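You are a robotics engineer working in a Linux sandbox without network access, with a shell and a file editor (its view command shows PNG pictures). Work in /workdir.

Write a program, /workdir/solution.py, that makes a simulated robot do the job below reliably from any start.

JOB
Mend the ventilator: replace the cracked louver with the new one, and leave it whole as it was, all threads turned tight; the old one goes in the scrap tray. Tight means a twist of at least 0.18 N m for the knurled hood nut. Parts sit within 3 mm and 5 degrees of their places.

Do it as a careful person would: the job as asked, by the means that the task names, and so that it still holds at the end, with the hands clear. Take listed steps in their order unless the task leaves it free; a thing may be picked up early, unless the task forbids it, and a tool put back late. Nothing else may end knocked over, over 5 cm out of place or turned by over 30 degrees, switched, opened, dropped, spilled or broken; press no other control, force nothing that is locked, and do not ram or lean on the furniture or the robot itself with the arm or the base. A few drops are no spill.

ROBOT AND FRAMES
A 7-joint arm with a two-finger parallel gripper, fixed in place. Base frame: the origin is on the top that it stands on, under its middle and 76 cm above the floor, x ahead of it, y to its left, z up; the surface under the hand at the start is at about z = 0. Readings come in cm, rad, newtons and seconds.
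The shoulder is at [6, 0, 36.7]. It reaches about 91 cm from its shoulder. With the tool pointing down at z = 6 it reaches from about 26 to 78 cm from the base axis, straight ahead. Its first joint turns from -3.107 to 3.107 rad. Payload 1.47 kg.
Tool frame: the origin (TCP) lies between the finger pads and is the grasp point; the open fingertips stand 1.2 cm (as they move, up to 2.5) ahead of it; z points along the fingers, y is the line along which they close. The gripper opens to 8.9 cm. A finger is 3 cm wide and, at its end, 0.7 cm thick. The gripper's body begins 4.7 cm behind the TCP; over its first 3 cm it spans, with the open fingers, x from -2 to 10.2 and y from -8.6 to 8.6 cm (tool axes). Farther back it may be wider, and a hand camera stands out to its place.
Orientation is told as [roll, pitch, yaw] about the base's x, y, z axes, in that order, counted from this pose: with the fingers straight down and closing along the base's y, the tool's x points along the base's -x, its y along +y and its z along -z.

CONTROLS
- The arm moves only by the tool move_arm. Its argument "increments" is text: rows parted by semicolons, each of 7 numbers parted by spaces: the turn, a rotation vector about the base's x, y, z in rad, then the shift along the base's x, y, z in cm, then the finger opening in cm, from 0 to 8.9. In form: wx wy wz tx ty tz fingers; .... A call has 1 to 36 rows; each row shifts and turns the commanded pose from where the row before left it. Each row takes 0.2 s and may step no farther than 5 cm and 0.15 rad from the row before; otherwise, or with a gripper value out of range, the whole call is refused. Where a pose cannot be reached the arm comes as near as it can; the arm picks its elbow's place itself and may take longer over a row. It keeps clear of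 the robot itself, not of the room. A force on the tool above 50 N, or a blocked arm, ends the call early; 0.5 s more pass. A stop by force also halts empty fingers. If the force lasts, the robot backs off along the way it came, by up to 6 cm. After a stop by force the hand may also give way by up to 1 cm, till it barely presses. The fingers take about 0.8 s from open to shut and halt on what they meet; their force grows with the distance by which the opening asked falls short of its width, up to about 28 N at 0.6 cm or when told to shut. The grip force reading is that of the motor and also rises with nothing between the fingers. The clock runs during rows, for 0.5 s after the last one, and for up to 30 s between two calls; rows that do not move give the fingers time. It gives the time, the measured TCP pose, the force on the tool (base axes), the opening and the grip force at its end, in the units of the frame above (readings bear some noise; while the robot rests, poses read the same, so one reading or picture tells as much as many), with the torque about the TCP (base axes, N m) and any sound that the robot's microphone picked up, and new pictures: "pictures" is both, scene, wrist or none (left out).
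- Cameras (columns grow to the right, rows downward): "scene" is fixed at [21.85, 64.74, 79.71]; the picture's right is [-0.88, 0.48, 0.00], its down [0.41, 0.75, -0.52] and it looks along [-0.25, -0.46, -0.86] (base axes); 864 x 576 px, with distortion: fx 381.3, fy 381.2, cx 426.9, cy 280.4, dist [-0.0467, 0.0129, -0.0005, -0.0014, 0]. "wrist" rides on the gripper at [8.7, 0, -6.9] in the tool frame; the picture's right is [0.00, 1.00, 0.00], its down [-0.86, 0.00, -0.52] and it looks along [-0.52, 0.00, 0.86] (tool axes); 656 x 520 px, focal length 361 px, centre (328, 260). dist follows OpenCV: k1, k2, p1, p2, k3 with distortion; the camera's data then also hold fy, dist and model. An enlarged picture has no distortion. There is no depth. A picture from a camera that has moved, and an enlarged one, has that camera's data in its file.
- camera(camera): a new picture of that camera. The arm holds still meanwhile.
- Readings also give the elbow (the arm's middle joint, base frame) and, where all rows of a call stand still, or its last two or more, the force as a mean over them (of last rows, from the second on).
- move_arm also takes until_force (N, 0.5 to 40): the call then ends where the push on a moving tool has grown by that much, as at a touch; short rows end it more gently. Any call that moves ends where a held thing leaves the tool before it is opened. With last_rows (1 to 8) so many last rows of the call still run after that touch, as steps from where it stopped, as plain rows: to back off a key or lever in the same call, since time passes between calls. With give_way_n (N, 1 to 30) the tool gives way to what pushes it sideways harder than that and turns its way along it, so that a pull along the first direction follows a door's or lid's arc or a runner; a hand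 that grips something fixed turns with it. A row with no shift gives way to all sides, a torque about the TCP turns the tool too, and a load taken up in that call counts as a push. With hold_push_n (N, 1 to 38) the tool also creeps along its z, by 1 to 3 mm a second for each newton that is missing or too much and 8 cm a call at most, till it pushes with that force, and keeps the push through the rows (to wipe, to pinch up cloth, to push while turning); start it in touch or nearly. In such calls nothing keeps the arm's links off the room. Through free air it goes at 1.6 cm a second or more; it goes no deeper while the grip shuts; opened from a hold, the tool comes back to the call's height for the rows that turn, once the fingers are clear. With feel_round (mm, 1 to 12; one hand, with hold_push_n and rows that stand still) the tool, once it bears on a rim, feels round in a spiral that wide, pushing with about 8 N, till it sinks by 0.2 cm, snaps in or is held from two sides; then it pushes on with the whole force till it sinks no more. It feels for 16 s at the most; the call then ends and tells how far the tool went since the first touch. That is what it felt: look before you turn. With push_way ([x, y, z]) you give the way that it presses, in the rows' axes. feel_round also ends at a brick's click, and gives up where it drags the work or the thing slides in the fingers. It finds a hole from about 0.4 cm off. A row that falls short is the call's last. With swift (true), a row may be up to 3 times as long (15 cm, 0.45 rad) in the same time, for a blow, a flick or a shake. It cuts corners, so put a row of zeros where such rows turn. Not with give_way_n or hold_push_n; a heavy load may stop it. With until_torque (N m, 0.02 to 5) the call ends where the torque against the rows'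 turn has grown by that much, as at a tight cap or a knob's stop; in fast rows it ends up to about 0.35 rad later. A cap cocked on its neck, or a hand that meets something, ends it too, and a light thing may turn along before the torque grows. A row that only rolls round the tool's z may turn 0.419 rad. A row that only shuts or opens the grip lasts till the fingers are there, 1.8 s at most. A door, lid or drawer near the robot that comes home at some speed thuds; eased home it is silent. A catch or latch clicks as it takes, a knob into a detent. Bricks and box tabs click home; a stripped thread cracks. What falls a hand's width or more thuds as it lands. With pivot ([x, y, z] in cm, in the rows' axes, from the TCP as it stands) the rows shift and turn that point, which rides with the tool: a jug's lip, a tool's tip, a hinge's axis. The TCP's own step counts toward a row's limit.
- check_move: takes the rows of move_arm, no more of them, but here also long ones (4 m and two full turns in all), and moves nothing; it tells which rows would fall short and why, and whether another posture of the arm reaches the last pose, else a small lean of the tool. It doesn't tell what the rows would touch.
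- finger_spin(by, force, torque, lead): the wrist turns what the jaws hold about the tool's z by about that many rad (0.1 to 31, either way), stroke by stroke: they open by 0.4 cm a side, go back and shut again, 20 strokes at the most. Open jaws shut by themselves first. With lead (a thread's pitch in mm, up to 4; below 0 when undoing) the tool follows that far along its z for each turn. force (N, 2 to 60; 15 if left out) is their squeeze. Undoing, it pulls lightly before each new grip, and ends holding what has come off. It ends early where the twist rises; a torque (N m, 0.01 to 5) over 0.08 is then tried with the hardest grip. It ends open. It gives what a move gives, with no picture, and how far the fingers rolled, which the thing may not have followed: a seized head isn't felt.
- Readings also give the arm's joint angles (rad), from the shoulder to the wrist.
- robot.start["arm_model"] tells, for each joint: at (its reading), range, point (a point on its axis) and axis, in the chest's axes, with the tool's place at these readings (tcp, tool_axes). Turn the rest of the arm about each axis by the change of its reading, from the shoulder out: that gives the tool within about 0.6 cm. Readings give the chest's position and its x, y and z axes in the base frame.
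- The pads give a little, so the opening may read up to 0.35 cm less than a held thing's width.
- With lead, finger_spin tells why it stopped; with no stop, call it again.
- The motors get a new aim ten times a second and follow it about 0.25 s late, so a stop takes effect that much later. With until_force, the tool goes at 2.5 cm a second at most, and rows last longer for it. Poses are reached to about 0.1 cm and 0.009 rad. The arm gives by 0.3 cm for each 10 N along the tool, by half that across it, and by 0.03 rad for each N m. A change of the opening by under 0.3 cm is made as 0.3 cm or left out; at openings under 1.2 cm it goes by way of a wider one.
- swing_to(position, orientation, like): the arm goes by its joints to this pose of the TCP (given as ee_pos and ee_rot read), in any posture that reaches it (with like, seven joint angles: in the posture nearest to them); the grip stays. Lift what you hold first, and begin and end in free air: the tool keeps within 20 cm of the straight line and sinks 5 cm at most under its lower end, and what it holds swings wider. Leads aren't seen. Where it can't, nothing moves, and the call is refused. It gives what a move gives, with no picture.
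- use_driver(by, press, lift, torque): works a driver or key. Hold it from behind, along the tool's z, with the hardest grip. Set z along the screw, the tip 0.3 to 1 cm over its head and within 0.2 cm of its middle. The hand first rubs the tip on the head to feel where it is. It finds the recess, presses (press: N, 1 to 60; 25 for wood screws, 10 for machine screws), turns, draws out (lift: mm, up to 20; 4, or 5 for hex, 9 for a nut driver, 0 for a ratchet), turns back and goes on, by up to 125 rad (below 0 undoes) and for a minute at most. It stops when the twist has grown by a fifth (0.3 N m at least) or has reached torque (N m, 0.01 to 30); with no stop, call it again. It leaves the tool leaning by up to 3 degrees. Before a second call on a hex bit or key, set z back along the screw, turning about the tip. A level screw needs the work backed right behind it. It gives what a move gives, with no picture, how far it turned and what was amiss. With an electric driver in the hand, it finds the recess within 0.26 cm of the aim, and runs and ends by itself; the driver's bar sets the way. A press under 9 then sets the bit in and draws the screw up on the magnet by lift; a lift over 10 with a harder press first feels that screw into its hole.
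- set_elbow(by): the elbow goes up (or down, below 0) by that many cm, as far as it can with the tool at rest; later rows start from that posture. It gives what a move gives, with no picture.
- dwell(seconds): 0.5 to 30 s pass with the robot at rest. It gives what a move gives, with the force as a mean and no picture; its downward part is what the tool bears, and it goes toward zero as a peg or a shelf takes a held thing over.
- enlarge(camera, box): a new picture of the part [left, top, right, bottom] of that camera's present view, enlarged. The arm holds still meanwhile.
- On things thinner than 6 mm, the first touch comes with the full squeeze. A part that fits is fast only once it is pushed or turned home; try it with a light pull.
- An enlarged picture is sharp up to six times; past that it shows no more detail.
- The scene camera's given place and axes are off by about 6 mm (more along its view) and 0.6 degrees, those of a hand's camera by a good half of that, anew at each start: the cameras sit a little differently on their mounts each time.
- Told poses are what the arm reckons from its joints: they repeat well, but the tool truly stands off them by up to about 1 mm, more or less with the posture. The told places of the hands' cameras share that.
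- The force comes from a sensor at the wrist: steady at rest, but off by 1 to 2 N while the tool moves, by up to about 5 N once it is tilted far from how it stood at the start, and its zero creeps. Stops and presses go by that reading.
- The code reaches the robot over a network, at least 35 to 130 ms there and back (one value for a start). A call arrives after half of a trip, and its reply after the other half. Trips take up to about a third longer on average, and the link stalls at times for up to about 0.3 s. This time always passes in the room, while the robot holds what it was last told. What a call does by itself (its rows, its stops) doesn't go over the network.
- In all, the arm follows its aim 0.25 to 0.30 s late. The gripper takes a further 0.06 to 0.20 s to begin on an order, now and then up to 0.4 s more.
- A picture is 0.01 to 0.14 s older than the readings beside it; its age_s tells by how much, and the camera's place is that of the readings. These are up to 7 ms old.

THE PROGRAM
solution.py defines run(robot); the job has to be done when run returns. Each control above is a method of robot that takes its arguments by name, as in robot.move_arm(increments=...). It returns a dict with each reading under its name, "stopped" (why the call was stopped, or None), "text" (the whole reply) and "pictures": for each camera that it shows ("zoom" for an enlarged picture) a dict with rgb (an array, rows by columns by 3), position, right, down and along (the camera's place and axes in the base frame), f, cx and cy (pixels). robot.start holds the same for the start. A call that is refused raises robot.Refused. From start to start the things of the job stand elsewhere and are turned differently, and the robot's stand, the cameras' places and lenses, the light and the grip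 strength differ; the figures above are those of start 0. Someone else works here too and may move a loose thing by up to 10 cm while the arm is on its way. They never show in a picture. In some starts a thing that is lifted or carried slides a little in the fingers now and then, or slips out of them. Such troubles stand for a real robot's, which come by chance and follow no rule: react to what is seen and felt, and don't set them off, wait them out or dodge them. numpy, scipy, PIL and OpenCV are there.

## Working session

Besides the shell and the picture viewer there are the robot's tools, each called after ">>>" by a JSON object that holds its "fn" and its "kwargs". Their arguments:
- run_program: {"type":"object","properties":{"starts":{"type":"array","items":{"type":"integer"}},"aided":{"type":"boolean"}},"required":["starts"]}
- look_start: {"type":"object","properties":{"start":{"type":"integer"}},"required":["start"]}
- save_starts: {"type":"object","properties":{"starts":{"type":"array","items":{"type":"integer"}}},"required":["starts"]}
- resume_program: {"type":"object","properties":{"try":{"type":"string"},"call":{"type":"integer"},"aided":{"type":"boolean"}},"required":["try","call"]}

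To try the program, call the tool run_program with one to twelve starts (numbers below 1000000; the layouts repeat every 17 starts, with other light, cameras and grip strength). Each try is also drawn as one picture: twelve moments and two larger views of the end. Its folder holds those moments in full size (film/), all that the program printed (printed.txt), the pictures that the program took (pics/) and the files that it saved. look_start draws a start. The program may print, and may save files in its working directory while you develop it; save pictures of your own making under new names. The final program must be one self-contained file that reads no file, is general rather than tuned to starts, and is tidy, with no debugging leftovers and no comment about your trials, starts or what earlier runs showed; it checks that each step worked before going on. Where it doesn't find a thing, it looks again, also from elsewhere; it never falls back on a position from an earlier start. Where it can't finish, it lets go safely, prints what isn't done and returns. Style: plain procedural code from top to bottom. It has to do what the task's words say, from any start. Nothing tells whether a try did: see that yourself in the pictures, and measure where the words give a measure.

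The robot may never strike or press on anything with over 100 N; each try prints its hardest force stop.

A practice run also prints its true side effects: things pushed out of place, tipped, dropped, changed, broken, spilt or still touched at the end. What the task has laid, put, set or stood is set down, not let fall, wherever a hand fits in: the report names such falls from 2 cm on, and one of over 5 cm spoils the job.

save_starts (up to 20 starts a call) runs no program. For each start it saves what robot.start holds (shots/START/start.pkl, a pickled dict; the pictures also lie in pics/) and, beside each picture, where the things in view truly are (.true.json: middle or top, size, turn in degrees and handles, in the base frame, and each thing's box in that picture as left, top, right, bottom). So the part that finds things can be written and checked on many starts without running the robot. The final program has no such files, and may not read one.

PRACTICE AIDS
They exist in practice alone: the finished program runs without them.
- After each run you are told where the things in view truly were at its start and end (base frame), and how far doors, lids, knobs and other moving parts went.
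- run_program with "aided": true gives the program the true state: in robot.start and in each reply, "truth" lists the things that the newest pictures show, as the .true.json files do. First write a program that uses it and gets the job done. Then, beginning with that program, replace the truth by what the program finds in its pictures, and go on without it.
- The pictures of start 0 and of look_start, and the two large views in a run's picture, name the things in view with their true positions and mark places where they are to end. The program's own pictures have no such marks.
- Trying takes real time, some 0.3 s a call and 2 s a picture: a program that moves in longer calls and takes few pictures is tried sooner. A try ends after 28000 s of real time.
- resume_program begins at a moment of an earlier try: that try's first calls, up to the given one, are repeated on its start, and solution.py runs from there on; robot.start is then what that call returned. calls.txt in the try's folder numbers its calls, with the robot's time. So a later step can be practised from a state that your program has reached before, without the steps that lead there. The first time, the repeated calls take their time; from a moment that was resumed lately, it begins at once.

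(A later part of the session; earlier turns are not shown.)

```bash
cd /workdir && cat src/g_job.py
```

```text
# ---------------------------------------------------------------- taking and putting

def spread_for(name):
    return PARTS[name]['width'] + 2.6


def choose(options, opening, name):
    """The roomiest of the poses (penalty, position, axes) that the arm can take."""
    for _, position, axes in roomiest(options, opening, scenery(name))[:12]:
        if lean(-axes[:, 2]) < 0.2 or in_reach(position, axes):
            return position, axes
    raise Trouble('there is no room for the hand at the %s' % name)


def in_reach(position, axes):
    poses = [S['aim']] + path(S['aim'], (at(position, 30), axes), 12) + [(position, axes)]
    poses = poses[::len(poses) // 30 + 1] + poses[-1:]
    rows = [' '.join('%.5f' % x for x in (*turn_between(a, b), *(q - p), S['opening']))
            for (p, a), (q, b) in zip(poses, poses[1:])]
    return 'would fall short' not in S['robot'].check_move(increments=';'.join(rows))


def shut_on(solid):
    """Shuts the fingers on a part and notes how it sits in them."""
    name, foot, axis = solid
    rest(4, opening=0.0)
    if not holding(name):
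        rest(3)
    if not holding(name):
        rest(3, opening=spread_for(name))
        raise Trouble('the fingers missed the %s' % name)
    S['held'] = name
    S['in hand'] = (S['tool'].T @ (foot - S['tcp'])) * [1, 0, 1], unit((S['tool'].T @ axis) * [1, 0, 1])


def let_go(opening):
    S['held'] = None
    rest(3, opening=opening)


def grip_place(solid, axes):
    """Where the TCP goes to grip a part with the tool in these axes."""
    name, _, axis = solid
    back = PARTS[name]['grip'] - PARTS[name]['waist']
    position = middle_of(solid) - axes[:, 2] * back
    ground = middle_of(solid)[2] - depth(name, axis)
    tips = position[2] + axes[2, 2] * tip_reach(PARTS[name]['width']) - 1.5 * abs(axes[2, 0])
    return position + UP * max(ground + 0.3 - tips, 0)


def grips(solid):
    """The ways to grip a loose part, as (penalty, position, axes).  One that has tumbled is gripped
    so that it can be set down more upright."""
    name, foot, axis = solid
    if abs(axis[2]) > 0.99:
        yaws = np.pi + bearing(foot) - np.arange(-2.4, 2.5, 0.2)
    else:
        yaws = np.arctan2(axis[1], axis[0]) + np.array([0, np.pi])
    options = []
    for yaw in yaws:
        for pitch in np.arange(PITCHES[0], PITCHES[1] + 0.01, 0.15):
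            axes = upright(yaw) @ turn_by([0, pitch, 0])
            skew = np.arctan2(axis @ axes[:, 0], -axis @ axes[:, 2])
            left = abs(skew - np.clip(skew, *PITCHES))
            penalty = 12 * left + 2 * abs(pitch) + (lean(axis) < 0.8) * (4 * abs(skew) + 2 * (abs(skew) > 0.1))
            options.append((penalty, grip_place(solid, axes), axes))
    best = min(option[0] for option in options)
    return [option for option in options if option[0] < best + 7]


def pick_up(name):
    """Grips a loose part and lifts it a little."""
    position, axes = choose(grips(S['loose'][name]), spread_for(name), name)
    travel(position - 5 * axes[:, 2], axes, spread_for(name))
    off = sight_part(look(), name)
    if off is None or off > 1.0:
        raise Trouble('the %s is not where it was' % name)
    position = grip_place(S['loose'][name], axes)
    move(position - 4 * axes[:, 2], axes)
    if not move(position, axes, 0.5, until_force=5) and np.linalg.norm(S['tcp'] - position) > 0.4:
        raise Trouble('the fingers met something on their way to the %s' % name)
    shut_on(S['loose'][name])
    del S['loose'][name]
    move(position - 2.5 * axes[:, 2] + 2.5 * UP, axes, 1.5)


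def poses_on_rod(name, offset, pitch=0.0):
    """Poses that put the given point of the tool at a part's seat, at any twist."""
    seat = at(S['pole'], PARTS[name]['seat'])
    return [(0.0, seat - axes @ offset, axes) for axes in (twisted(seat, t, pitch) for t in np.arange(-2.4, 2.5, 0.2))]


def take_off(name):
    """Lifts the top part off the rod."""
    if name == 'nut':
        unscrew()
    else:
        grip = PARTS[name]['grip']
        _, axes = choose(poses_on_rod(name, grip * UP), spread_for(name), name)
        travel(at(S['pole'], 24.5), axes, spread_for(name))
        if sight_pole(look()) > 1.0:
            raise Trouble('the pole is not where it was')
        position = at(S['pole'], PARTS[name]['seat'] + grip)
        move(at(position, 23.5), axes)
        if not move(position, axes, 0.5, until_force=5) and S['tcp'][2] > position[2] + 0.4:
            raise Trouble('the fingers met something on their way to the %s' % name)
        shut_on((name, at(position, PARTS[name]['seat']), UP))
    S['on'].remove(name)
    position, axes = S['aim']
    clear = at(position, ROD_TOP + 0.8 + PARTS[name]['grip'])
    if not any(move(clear, axes, 0.5, until_force=7) for _ in range(3)):
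        S['on'].append(name)
        raise Trouble('the %s sticks on the rod' % name)
    move(clear + 2.7 * UP, axes, 1.5)


def take(name):
    """Takes a part from wherever it is, so that it is held about square."""
    for _ in range(5):
        if not S['held']:
            if name not in S['on'] and name not in S['loose']:
                find(name)
            (take_off if name in S['on'] else pick_up)(name)
        sight_held(look())
        if held_square():
            return
        park(name)
    raise Trouble('the %s cannot be gripped square' % name)


def standing_poses(place, yaws):
    """Poses that set the held part down at a place, as upright as can be."""
    name, (foot, axis) = S['held'], S['in hand']
    middle = middle_of((name, foot, axis))
    options = []
    for extra in (0, 0.15, -0.15, 0.3):
        for yaw in yaws:
            axes = upright(yaw) @ turn_by([0, np.clip(held_skew() + extra, *PITCHES), 0])
            position = place + UP * depth(name, axes @ axis) - axes @ middle
            options.append((20 * abs(extra), position, axes))
    return options


def set_down(position, axes, opening):
    """Lowers the held part till it stands, lets go of it and looks where it stays."""
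    name = S['held']
    move(position + 4 * UP, axes)
    above = feel_down(position - 0.8 * UP) - 0.8
    log('set down', name, above)
    if above > 2.2:
        raise Trouble('the %s met something on its way down' % name)
    _, foot, axis = held_solid()
    let_go(opening)
    S['last seen'][name] = foot
    move(S['aim'][0] - 5 * axes[:, 2], axes, 1.5)
    if lean(axis) < 0.5:
        S['loose'][name] = name, at(middle_of((name, foot, axis)), TRAY_FLOOR * in_tray(foot)), UP
        if sight_part(look(), name) is not None:
            return
    if not examine(name, foot, 0.0):
        raise Trouble('the %s is not where it was set down' % name)


def park(name):
    """Sets the held part down on a bare piece of the table."""
    for _ in range(4):
        options = []
        for penalty, place in parking_places(name):
            yaws = np.pi + bearing(place) - np.arange(-2.4, 2.5, 0.4)
            options += [(penalty + extra, *pose) for extra, *pose in standing_poses(place, yaws) if extra == 0]
        position, axes = choose(options, spread_for(name), name)
        place = at(position + axes @ middle_of((name, *S['in hand'])), 0)
        travel(position + 12 * UP, axes)
        view = look()
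        round_it = np.linalg.norm(FLOOR - place, axis=-1) < radius(name) + 3
        pixels = project(view, FLOOR[round_it])
        shown = sample(past_fingers(view), pixels)
        taken = ((1 - sample(view['colours']['table'], pixels)) * shown).sum() * CELL ** 2
        log('park', place, shown.mean(), taken)
        S['bare'][round_it] = False
        if taken < 4:
            set_down(position, axes, spread_for(name))
            S['bare'][round_it] = True
            return
    raise Trouble('there is no bare place for the %s' % name)


def scrap(name):
    """Sets the held part down in the middle of the tray."""
    opening = PARTS[name]['width'] + 1.2
    for level in (24, 8, 8, 8):
        centre, yaw = S['tray']
        yaws = [yaw + side * np.pi / 2 + a for side in (-1, 1) for a in np.arange(-0.9, 1.0, 0.15)]
        position, axes = choose(standing_poses(at(centre, TRAY_FLOOR), yaws), opening, name)
        travel(position + level * UP, axes)
        if not sight_tray([look()], centre):
            find_tray(centre)
        elif level == 8 and apart(S['tray'][0], centre) < 1.0:
            break
    else:
        raise Trouble('the tray does not stay in its place')
    set_down(position + S['tray'][0] - centre, axes, opening)
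    if not in_tray(middle_of(S['loose'][name]), 2.5):
        raise Trouble('the %s is not in the tray' % name)


def find_rod(name, axes, seat):
    """Lowers the held part over the rod.  Where it lands on the rod's end, it is tried again a
    little to the side, round and round."""
    size = 0.11 if name == 'nut' else 0.22
    misses = [0 * UP] + [size * r * heading(a) for r in (1, 2) for a in (0, np.pi, 1, -1, 2.1, -2.1)]
    foot, axis = S['in hand']
    highest = 0.0
    for miss in misses + misses[:3]:
        over = at(S['pole'], 0) - axes @ (foot + miss)
        move(over + (ROD_TOP + 0.4) * UP, axes, 0.45, until_force=4)
        above = feel_down(over + (seat - 0.6) * UP, 4.0) - 0.6
        log('find rod', name, miss[:2], above)
        if above < (max(0.15, highest - 0.36) if name == 'nut' else 0.6):
            S['in hand'] = foot + miss, axis
            return
        if not -1.0 < seat + above - ROD_TOP < 0.3:
            break
        highest = max(highest, above)
        move(at(S['aim'][0], over[2] + ROD_TOP + 0.4), axes, 0.5)
        trim()
    raise Trouble('the %s does not go on the rod' % name)


def put_on(name):
    """Threads the held part on the rod and lowers it to its seat; the nut is screwed tight."""
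    options = poses_on_rod(name, S['in hand'][0], held_skew())
    _, axes = choose(options[:2] if name == 'nut' else options, spread_for(name), name)
    travel(at(S['pole'], ROD_TOP + 3.5) - axes @ S['in hand'][0], axes)
    view = look()
    sight_held(view)
    if sight_pole(view) > 1.0 or not held_square():
        raise Trouble('the %s or the pole has shifted' % name)
    axes = upright(yaw_of(axes)) @ turn_by([0, held_skew(), 0])
    move(at(S['pole'], ROD_TOP + 2.2) - axes @ S['in hand'][0], axes)
    trim()
    if name == 'nut':
        find_rod(name, axes, NUT_LOOSE)
        screw_on()
    else:
        find_rod(name, axes, PARTS[name]['seat'])
        S['on'].append(name)
        let_go(spread_for(name))
    move(at(S['aim'][0], 25.5), step=1.5)
    view = look()
    sight_pole(view)
    level = height_on_rod(view, name)
    if level is None:
        S['on'].remove(name)
        S['last seen'][name] = S['pole']
    if level is None or abs(level - PARTS[name]['seat']) > 0.3:
        raise Trouble('the %s is not on its seat' % name)


# ---------------------------------------------------------------- the nut

def stroke(level, start, end, lead=0.0, step=0.4, **options):
    """Turns the hand from one twist to another, with the held nut on the pole's axis; it sinks by
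    lead for each rad."""
    across = S['in hand'][0][0] if S['held'] else 0.0
    poses = []
    for twist in np.linspace(start, end, int(np.ceil(abs(end - start) / step)) + 1):
        axes = twisted(S['pole'], twist)
        poses.append((at(S['pole'], level - lead * (twist - start)) - across * axes[:, 0], axes))
    return follow(path(S['aim'], poses[0]) + poses[1:], **options)


def open_and_return(level, twist):
    let_go(5.0)
    stroke(level, twist_of(*S['aim']), twist)
    trim()


def sight_nut():
    """Brings the pole's place and the nut's height up to date."""
    view = look()
    if sight_pole(view) > 1.0:
        raise Trouble('the pole is not where it was')
    level = height_on_rod(view, 'nut')
    if level is None:
        S['on'].remove('nut')
        S['last seen']['nut'] = S['pole']
        raise Trouble('the nut is not on the rod')
    S['nut foot'] = np.clip(level, PARTS['nut']['seat'], NUT_LOOSE)


def grip_nut(twist):
    """Grips the nut on the rod; gives the height of the TCP."""
    position, axes = at(S['pole'], S['nut foot'] + PARTS['nut']['grip']), twisted(S['pole'], twist)
    if S['tcp'][2] < position[2] + 1:
        move(position, axes)
    elif not move(position, axes, 0.5, until_force=5):
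        raise Trouble('the fingers met something on their way to the nut')
    shut_on(('nut', at(position, S['nut foot']), UP))
    S['in hand'] = PARTS['nut']['grip'] * UP, -UP
    return position[2]


def nut_is_free():
    """Tries the held nut with a light pull."""
    position, axes = S['aim']
    return move(position + 0.45 * UP, axes, 0.075, until_force=3)


def unscrew():
    """Turns the nut off its thread, stroke by stroke, and ends holding it."""
    travel(at(S['pole'], 25.5), twisted(S['pole'], SWING), 5.0)
    for count in range(18):
        if count % 3 == 0:
            sight_nut()
        level = grip_nut(SWING)
        if count == 0:
            stroke(level, SWING, SWING - 0.4, LEAD, 0.1)
        if not stroke(level, twist_of(*S['aim']), -SWING, LEAD):
            raise Trouble('the nut does not turn')
        S['nut foot'] = min(S['nut foot'] + 2 * SWING * LEAD, NUT_LOOSE)
        if S['nut foot'] > NUT_LOOSE - 0.2 and nut_is_free():
            return
        open_and_return(level + 2 * SWING * LEAD, SWING)
    raise Trouble('the nut does not come off')


def twist_felt():
    return S['reading']['wrist_torque'][2]


def turn_tight(level, zero):
    """Turns the nut on in small steps from where it met resistance; True once it is tight."""
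    twists = []
    twist = twist_of(*S['aim'])
    while twist < SWING + 0.3 and len(twists) < 14:
        stroke(level, twist, twist + 0.05)
        twist += 0.05
        twists.append(twist_felt() - zero)
        log('tight', twists[-1], twist, yaw_of(S['tool']), S['reading']['ft_force'], S['reading']['opening'], S['reading']['finger_force'])
        if twists[-1] >= TIGHT or sum(t > 0.24 for t in twists) >= 6:
            return True
        if len(twists) > 4 and max(twists) < 0.08:
            break
    return False


def screw_on():
    """Turns the held nut from the start of its thread down till it is tight, and lets go of it."""
    seat, level = PARTS['nut']['seat'], S['tcp'][2] - 0.03
    stroke(level, twist_of(*S['aim']), SWING, LEAD, 0.14, until_torque=0.12)
    if nut_is_free():
        raise Trouble('the nut has not caught its thread')
    S['on'].append('nut')
    S['nut foot'] = NUT_LOOSE
    for count in range(20):
        open_and_return(level, -SWING)
        S['nut foot'] = max(S['nut foot'] - 2 * SWING * LEAD, seat)
        if count % 3 == 0:
            sight_nut()
        zero = twist_felt()
        level = grip_nut(-SWING)
        step = 0.4 if S['nut foot'] > seat + 0.2 else 0.15
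        if not stroke(level, -SWING, SWING, LEAD, step, until_torque=0.12) and turn_tight(S['tcp'][2], zero):
            return let_go(6.0)
        level = S['aim'][0][2]
    raise Trouble('the nut does not get tight')


# ---------------------------------------------------------------- the job

def recover():
    """After a step that failed: gives up a part that is gone or fast, and backs off."""
    name = S['held']
    gone = name and not holding(name)
    if gone:
        S['last seen'][name] = at(S['tcp'], 0)
        S['loose'].pop(name, None)
        S['on'] = [n for n in S['on'] if n != name]
    if gone or name in S['on']:
        let_go(spread_for(name))
    position, axes = S['aim']
    clear = ROD_TOP + 7 if apart(position, S['pole']) < 4 else min(position[2] + 4, 38)
    move(position - axes[:, 2] * max(clear - position[2], 0), axes, 1.0)


def bring(name, put):
    """Takes a part and puts it where it belongs, trying again where a step fails."""
    for attempt in range(10):
        try:
            if attempt:
                recover()
            take(name)
            return put(name)
        except Trouble as trouble:
            print('Trying again:', trouble)
            log('TROUBLE', trouble, S['tcp'], S['reading']['opening'], S['reading']['stopped'])
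    raise Hopeless('the %s could not be brought to its place' % name)


def withdraw():
    """Sets down what is held and takes the hand up and clear."""
    try:
        if S['held']:
            recover()
        if S['held']:
            park(S['held'])
        position, axes = S['aim']
        move(*within_reach(at(position, max(position[2], 36)), axes))
    except Trouble as trouble:
        print('The hand could not be taken clear:', trouble)


def run(robot):
    S.clear()
    S.update({'robot': robot, 'opening': 8.9, 'held': None, 'mount': np.zeros(8), 'pole': np.zeros(3),
              'on': list(ASSEMBLY), 'nut foot': PARTS['nut']['seat'], 'loose': {}, 'last seen': {}, 'tray': None, 'clutter': None,
              'free': np.zeros(ROOM.shape[:3], bool), 'bare': np.zeros(FLOOR.shape[:2], bool)})
    note(robot.start)
    steps = [('nut', park, 'take the nut off'), ('hood', park, 'take the hood off'),
             ('cracked louver', scrap, 'put the cracked louver in the scrap tray'),
             ('new louver', put_on, 'put the new louver on'), ('hood', put_on, 'put the hood on'),
             ('nut', put_on, 'screw the nut on tight')]
    try:
        survey()
        while steps:
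            bring(*steps[0][:2])
            steps.pop(0)
        print('The ventilator is mended.')
    except (Trouble, Hopeless) as reason:
        print('Stopped: %s. Not done: %s.' % (reason, '; '.join(step[2] for step in steps)))
    withdraw()
```

```bash
cd /workdir && cat src/c_find.py src/d_room.py src/e_move.py
```

```text
# ---------------------------------------------------------------- finding things

CELL = 0.5
FLOOR = np.stack(np.meshgrid(np.arange(-70, 88, CELL), np.arange(-82, 82, CELL), [0.0],
                             indexing='ij'), -1)[:, :, 0]
VOXEL = 1.5
ROOM = np.stack(np.meshgrid(np.arange(-75, 96, VOXEL), np.arange(-90, 90, VOXEL),
                            np.arange(2.5, 28, VOXEL), indexing='ij'), -1)
TRAY = np.array([12.0, 10.0, 2.8])
TRAY_FLOOR = 0.4


def fill_hull(mask, pixels, value=1):
    hull = cv2.convexHull(np.round(np.clip(pixels, -3000, 3000) * 8).astype(np.int32))
    return cv2.fillConvexPoly(mask, hull, value, shift=3)


def past_fingers(view):
    """The part of the picture that the hand leaves open."""
    if 'open' not in view:
        view['open'] = np.ones(view['rgb'].shape[:2], np.float32)
        tip, half = tip_reach(view['opening']), view['opening'] / 2
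        for side in (-1, 1) if view['wrist'] else ():
            corners = [(x, side * (half + y), z) for x in (-1.8, 1.8) for y, z in
                       ((-0.2, tip + 0.2), (1, tip + 0.2), (-0.2, tip - 3.5), (-2, -5), (4.5, -3))]
            fill_hull(view['open'], project(view, view['tcp'] + np.array(corners) @ view['tool'].T), 0)
        if view['held']:
            fill_hull(view['open'], project(view, surface(view['held'])), 0)
            view['open'] = cv2.erode(view['open'], np.ones((9, 9), np.uint8))
    return view['open']


def ring_mean(view, colour, z, inner, outer):
    """For each cell of the table, the share of a colour in a ring round it at height z."""
    pixels = project(view, FLOOR + UP * z)
    shown = sample(past_fingers(view), pixels) * ((FLOOR - eye(view)[0]) @ eye(view)[1][:, 2] > 5)
    line = np.arange(-int(outer / CELL), int(outer / CELL) + 1) * CELL
    distance = np.hypot(line[:, None], line)
    ring = ((distance >= inner) & (distance <= outer)).astype(np.float32)
    cover = cv2.filter2D(shown.astype(np.float32), -1, ring / ring.sum())
    share = cv2.filter2D((sample(view['colours'][colour], pixels) * shown).astype(np.float32),
                         -1, ring / ring.sum())
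    return np.where(cover > 0.45, share / np.maximum(cover, 0.45), np.nan)


def rings_for(name, level):
    """Weighted rings (weight, colour, height, inner and outer radius) that mark a thing."""
    if name == 'ventilator':
        return [(0.5, 'black', 1, 0, 6.5), (-0.5, 'black', 0.5, 8, 9.5), (0.9, 'white', 15.8, 0, 4.2),
                (-0.9, 'white', 15.3, 5, 6.5), (0.3, 'black', 20.3, 0, 1.4)]
    if name == 'pole':
        return [(1.2, 'black', 1, 0, 6.5), (-1, 'black', 0.5, 8, 9.5), (-0.6, 'black', 12.4, 2, 5.5)]
    if name == 'tray':
        return [(1, 'red', 1.4, 0, 5), (-1, 'red', 1.4, 9, 11)]
    colour, r = PARTS[name]['colour'], radius(name)
    z = level + (0.8 if name == 'hood' else 0.7 * height(name))
    return [(1, colour, z, 0, 0.85 * r), (-1, colour, z, 1.3 * r, 1.3 * r + 1.5),
            (0.15, 'table', z, 1.3 * r, 1.3 * r + 1.5)]


def candidates(views, name, near=None, within=0.0, level=0.0, count=4):
    """The likeliest places of a thing, best first, as (score, place)."""
    scores = np.array([sum(w * ring_mean(v, *ring) for w, *ring in rings_for(name, level)) for v in views])
    shown = ~np.isnan(scores)
    scores = np.where(shown, np.maximum(scores, 0), 0)
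    score = 0.5 * scores.max(0) + 0.5 * scores.sum(0) / (shown.sum(0) + 0.3)
    reach = np.linalg.norm((FLOOR - SHOULDER)[..., :2], axis=-1)
    score[(reach < 15) | (reach > 80)] = 0
    if near is not None:
        score[np.linalg.norm((FLOOR - near)[..., :2], axis=-1) > within] = 0
    found = []
    while len(found) < count and score.max() > 0.25:
        place = FLOOR.reshape(-1, 3)[score.argmax()]
        found.append((float(score.max()), place))
        score[np.linalg.norm(FLOOR - place, axis=-1) < 4] = 0
    return found


def tray_corners(centre, yaw):
    corners = np.array([(x, y, z) for x in (-0.5, 0.5) for y in (-0.5, 0.5) for z in (0, 1)]) * TRAY
    return centre + corners @ turn_by(UP * yaw).T


def fit_tray(view, guess):
    """Centre and yaw of the tray near the guess, and how well its box covers the red."""
    line = np.arange(-13, 13, 0.2)
    patch = at(guess, 1.4) + np.stack(np.meshgrid(line, line, [0.0]), -1)[:, :, 0]
    pixels = project(view, patch)
    shown = sample(past_fingers(view), pixels) > 0.5
    labels, count = ndimage.label((sample(view['colours']['red'], pixels) > 0.5) & shown)
    if not count:
        return guess, 0.0, 0.0
    red = labels == np.bincount(labels[labels > 0]).argmax()
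    red = fill_hull(np.zeros(red.shape, np.uint8), np.argwhere(red)[:, ::-1]) > 0
    position = eye(view)[0]

    def overlap(x):
        ray = tray_corners(at(x, 0), x[2] / 7) - position
        spots = position + ray * (1.4 - position[2]) / ray[:, 2:]
        box = fill_hull(np.zeros(red.shape, np.uint8), (spots - patch[0, 0])[:, :2] / 0.2) > 0
        return (box & red & shown).sum() / ((box | red) & shown).sum()

    best = max((np.array([*patch[red].mean(0)[:2], 7 * a]) for a in np.arange(0, np.pi, 0.08)), key=overlap)
    for size in (1, 1, 0.5, 0.5, 0.25, 0.25, 0.1, 0.1):
        best = max([best] + [best + size * d for d in np.vstack([np.eye(3), -np.eye(3)])], key=overlap)
    return at(best, 0), best[2] / 7, overlap(best) * min(1, red.sum() * 0.04 / (0.7 * TRAY[0] * TRAY[1]))
# ---------------------------------------------------------------- free room

def carve(view):
    """Marks as free all the room through which this picture shows the bare table."""
    table = cv2.morphologyEx((view['colours']['table'] > 0.5).astype(np.uint8), cv2.MORPH_OPEN,
                             np.ones((5, 5), np.uint8))
    labels, count = ndimage.label(table * past_fingers(view))
    if not count:
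        return
    areas = np.bincount(labels.ravel())
    areas[0] = 0
    table = cv2.erode((areas > 0.15 * areas.max())[labels].astype(np.float32), np.ones((5, 5), np.uint8))
    position, axes = eye(view)
    S['free'] |= (sample(table, project(view, ROOM)) > 0.9) & ((ROOM - position) @ axes[:, 2] > 5)
    steep = np.linalg.norm((FLOOR - position)[..., :2], axis=-1) < 1.5 * position[2]
    S['bare'] |= (sample(table, project(view, FLOOR)) > 0.9) & steep & ((FLOOR - position) @ axes[:, 2] > 5)
    S['clutter'] = None


def account_for(place, size):
    """Takes the room round a known thing out of the clutter."""
    S['free'][np.linalg.norm((ROOM[:, :, 0] - place)[..., :2], axis=-1) < size] = True
    S['clutter'] = None


def look_up(grid, values, points):
    """The values of a grid at the points."""
    first, last = grid.reshape(-1, 3)[[0, -1], :values.ndim]
    index = (points[..., :values.ndim] - first) / (last - first) * (np.array(values.shape) - 1)
    return ndimage.map_coordinates(values, np.moveaxis(index, -1, 0), order=1, mode='nearest')


def from_clutter(points):
    """Distance from what may stand on the table beside the things of the job."""
    if S['clutter'] is None:
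        layer = look_up(FLOOR, ndimage.minimum_filter(S['bare'], 3).astype(float), ROOM[:, :, 0]) < 0.5
        taken = np.zeros(S['free'].shape, bool)
        for k in range(taken.shape[2]):
            layer = taken[:, :, k] = (ndimage.binary_dilation(layer) if k % 2 else layer) & ~S['free'][:, :, k]
        S['clutter'] = ndimage.distance_transform_edt(~taken) * VOXEL - VOXEL / 2
    above = np.maximum(points[..., 2] - ROOM[0, 0, -1, 2], 0)
    return np.hypot(np.maximum(look_up(ROOM, S['clutter'], points), 0), above)


def surface(solid):
    """Points all over a solid."""
    shape = np.array(PARTS[solid[0]]['shape'], float)
    rings = np.concatenate([np.linspace(a, b, int(2 + np.linalg.norm(b - a) / 0.8))
                            for a, b in zip(shape, shape[1:])])
    points = [r * heading(a) + z * UP for r, z in rings for a in np.linspace(0, 2 * np.pi, int(4 + 8 * r))]
    return solid[1] + np.array(points) @ frame(solid[2]).T


def scenery(skip=None):
    """The solids of the job as last seen, but for the named part."""
    solids = stack(S['pole'], S['on']) + list(S['loose'].values())
    return [s for s in solids if s[0] != skip]


def obstacles(solids):
    """The solids and the tray's rim as a tree of points."""
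    points = [surface(s) for s in solids] + [np.full((1, 3), 1e3)]
    if S['tray']:
        rim = tray_corners(*S['tray'])[[1, 3, 7, 5, 1]]
        points += [np.linspace(a, b, 20) - UP * z for a, b in zip(rim, rim[1:]) for z in (0, 1)]
    return cKDTree(np.concatenate(points))


def wrist_point(position, axes):
    """Where the forearm ends."""
    back = position - 24.7 * axes[:, 2]
    return back + 7.6 * unit(SHOULDER - back - axes[:, 2] * ((SHOULDER - back) @ axes[:, 2]))


def stretch(position, axes):
    """By how much a pose lies beyond the arm's reach."""
    return np.linalg.norm(wrist_point(position, axes) - SHOULDER) - 64.0


def hand_balls(position, axes, opening):
    """Centres and radii of balls that fill the fingers, the hand, its camera and the forearm."""
    tip, half = tip_reach(opening), opening / 2
    balls = [(0, 0, -7.5, 2.8), (0, 0, -12.5, 5.5), (0, 0, -17.5, 5), (0, 0, -23, 5),
             (4.5, 0, -7.5, 2.4), (8.2, 0, -7.4, 2.4)]
    for side in (-1, 1):
        balls += [(x, side * (half + 0.35), tip - 0.45, 0.5) for x in (-1.1, 0, 1.1)]
        balls += [(x, side * (half + 0.6), tip - 2.2, 0.8) for x in (-0.8, 0.8)]
        balls += [(0, side * (half + 1.3), tip - 4.8, 1.7), (0, side * (half + 2), -6, 2.2)]
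    balls = np.array(balls)
    wrist = wrist_point(position, axes)
    span = np.linalg.norm(SHOULDER - wrist)
    along = unit(SHOULDER - wrist)
    bend = np.arccos(np.clip((35.1 ** 2 + span ** 2 - 29.8 ** 2) / (2 * 35.1 * span), -1, 1))
    forearm = along * np.cos(bend) + unit(UP - along * along[2]) * np.sin(bend)
    arm = wrist + np.arange(0, 35, 5)[:, None] * forearm
    return np.vstack([position + balls[:, :3] @ axes.T, arm]), np.append(balls[:, 3], [6.0] * len(arm))


def gaps(poses, opening, tree):
    """The least room that the hand has in these poses: to the things of the job, and to the clutter."""
    centres, radii = map(np.concatenate, zip(*[hand_balls(*pose, opening) for pose in poses]))
    return (tree.query(centres)[0] - radii).min(), (from_clutter(centres) - radii).min()


def way_in(position, axes):
    """Poses that the hand passes on its way down to a pose."""
    back = position - 5 * axes[:, 2]
    return [(position - d * axes[:, 2], axes) for d in (0, 2.5)] + [(back + UP * z, axes) for z in (0, 4, 8, 13)]


def roomiest(options, opening, solids):
    """Of the options (penalty, position, axes), those that the hand fits into, best first."""
    tree = obstacles(solids)
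    rated = []
    for penalty, position, axes in options:
        twist = twist_of(position, axes)
        if abs(twist) < 2.45 and stretch(position, axes) < 0:
            known, unknown = gaps(way_in(position, axes), opening, tree)
            merit = 2 * min(known, 2) + min(unknown, 2) + 0.3 * min(unknown, 6) - penalty
            if known > 0.15:
                rated.append((merit - 0.1 * abs(twist - twist_of(*S['aim'])) - 0.15 * abs(twist), position, axes))
    return sorted(rated, key=lambda option: -option[0])


def parking_places(name):
    """Bare places near the pole for a part to wait at, as (penalty, place), best first."""
    places = FLOOR[::4, ::4].reshape(-1, 3)
    bare = (ndimage.distance_transform_edt(S['bare']) * CELL)[::4, ::4].ravel() - radius(name)
    reach = np.linalg.norm((places - SHOULDER)[:, :2], axis=1)
    from_pole = np.linalg.norm(places - S['pole'], axis=1)
    from_others = obstacles(scenery(name)).query(places)[0] - radius(name)
    penalty = 0.5 * np.maximum(7 - bare, 0) + 3 * np.maximum(2 - bare, 0) + np.maximum(8 - from_others, 0) \
        + 0.15 * np.abs(from_pole - 19) + 0.3 * np.maximum(np.abs(reach - 47) - 12, 0) \
        + 0.3 * np.maximum(13 - from_clutter(places + UP * 12), 0)
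    found = []
    while len(found) < 8:
        found.append((penalty.min(), places[penalty.argmin()]))
        penalty[np.linalg.norm(places - found[-1][1], axis=1) < 5] = np.inf
    return found
# ---------------------------------------------------------------- moving

class Trouble(Exception):
    """A step did not work; it may be tried again."""


class Hopeless(Exception):
    """The job cannot be finished."""


def note(reading):
    """Keeps a reading.  S['aim'] tracks the commanded pose, which a stop sets to the measured one."""
    S['reading'] = reading
    S['tcp'] = np.array(reading['ee_pos'], float)
    S['tool'] = Rotation.from_euler('xyz', reading['ee_rot']).as_matrix() @ DOWN
    if reading.get('stopped') or 'aim' not in S:
        S['aim'] = S['tcp'], S['tool']


def trim():
    """In free air, takes up a part of the difference between the tracked and the measured pose."""
    position, axes = S['aim']
    S['aim'] = position + 0.4 * (S['tcp'] - position), turn_by(0.4 * turn_between(axes, S['tool'])) @ axes


def holding(name):
    return abs(S['reading']['opening'] - PARTS[name]['width']) < 0.5


def follow(poses, opening=None, **options):
    """Moves through the poses (position, axes), one to a row; False if it was stopped."""
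    S['opening'] = S['opening'] if opening is None else opening
    for first in range(0, len(poses), 36):
        rows = []
        for position, axes in poses[first:first + 36]:
            row = [*turn_between(S['aim'][1], axes), *(position - S['aim'][0]), S['opening']]
            rows.append(' '.join('%.5f' % x for x in row))
            S['aim'] = position, axes
        try:
            note(S['robot'].move_arm(increments=';'.join(rows), **options))
        except S['robot'].Refused as refusal:
            S['aim'] = S['tcp'], S['tool']
            raise Trouble('a move was refused: %s' % refusal)
        stopped = S['reading']['stopped'] or ''
        if S['held'] and (not holding(S['held']) or 'left the tool' in stopped):
            raise Trouble('the %s left the fingers' % S['held'])
        if stopped:
            return False
    return True


def path(start, end, step=3.0):
    """Poses from start to end, round the shoulder, with the last joint kept within its range."""
    (p, a), (q, b) = start, end
    swing = wrap(bearing(q) - bearing(p))
    spin = swing - (twist_of(q, b) - twist_of(p, a))
    slant = upright(yaw_of(a)).T @ a
    tip = turn_between(slant, upright(yaw_of(b)).T @ b)
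    near, far = apart(p, SHOULDER), apart(q, SHOULDER)
    length = np.linalg.norm([swing * max(near, far), far - near, q[2] - p[2]])
    count = int(np.ceil(max(length / step, np.hypot(spin, np.linalg.norm(tip)) / 0.13, 1)))
    return [(at(SHOULDER + (near + t * (far - near)) * heading(bearing(p) + t * swing), p[2] + t * (q[2] - p[2])),
             upright(yaw_of(a) + t * spin) @ turn_by(t * tip) @ slant) for t in np.arange(1, count + 1) / count]


def move(position, axes=None, step=3.0, **options):
    return follow(path(S['aim'], (position, S['aim'][1] if axes is None else axes), step), **options)


def rest(rows=1, **options):
    return follow([S['aim']] * rows, **options)


def within_reach(position, axes):
    while stretch(position, axes) > 0.1 and apart(position, SHOULDER) > 40:
        position = position - 0.2 * heading(bearing(position))
    return position, axes


def travel(position, axes, opening=None):
    """Goes up as far as needed, across and down to a pose in free air."""
    if abs(wrap(S['reading']['joint angles'][6] - twist_of(*S['aim']))) > 0.25 and lean(-S['tool'][:, 2]) < 0.2:
        note(S['robot'].set_elbow(by=30))
    start = S['aim']
    tree = obstacles(scenery())
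    for level in (0, 14, 27, 35):
        level = max(level, start[0][2], position[2])
        rise, drop = (at(start[0], level), start[1]), (at(position, level), axes)
        across = path(rise, drop, 2.0)
        room = min(gaps(across, S['opening'], tree))
        if S['held']:
            middles = np.array([p + a @ S['in hand'][0] for p, a in across]) + UP * height(S['held']) / 2
            room = min(room, min(tree.query(middles)[0].min(), from_clutter(middles).min())
                       - height(S['held']) / 2)
        if room > 2.5 or (apart(start[0], position) < 1.5 and len(across) < 3):
            break
    poses = path(start, rise) + path(rise, drop) + path(drop, (position, axes))
    if not follow([within_reach(*pose) for pose in poses], opening):
        raise Trouble('the arm was stopped on its way: %s' % S['reading']['stopped'])


def feel_down(position, force=3.0):
    """Goes gently down toward a position; gives how far above it a touch stopped the tool."""
    axes = S['aim'][1]
    for stage, step in ((position + 1.3 * UP, 0.45), (position, 0.15)):
        while S['tcp'][2] > stage[2] + 0.15:
            before = S['tcp'][2]
            if move(stage, axes, step, until_force=force):
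                break
            if before - S['tcp'][2] < 0.15 or S['tcp'][2] < position[2] + 0.9:
                return S['tcp'][2] - position[2]
    return 0.0


def look():
    """A picture of the hand camera, taken in free air."""
    rest(pictures='wrist')
    trim()
    return make_view('wrist')


def raise_elbow():
    """Turns the last joint away from its stop and brings the elbow over the arm."""
    joint = S['reading']['joint angles'][6]
    position, axes = S['aim']
    follow([(position, turn_by(UP * np.sign(joint) * a) @ axes) for a in np.arange(0, abs(joint) - 1.0, 0.13)])
    note(S['robot'].set_elbow(by=30))
```

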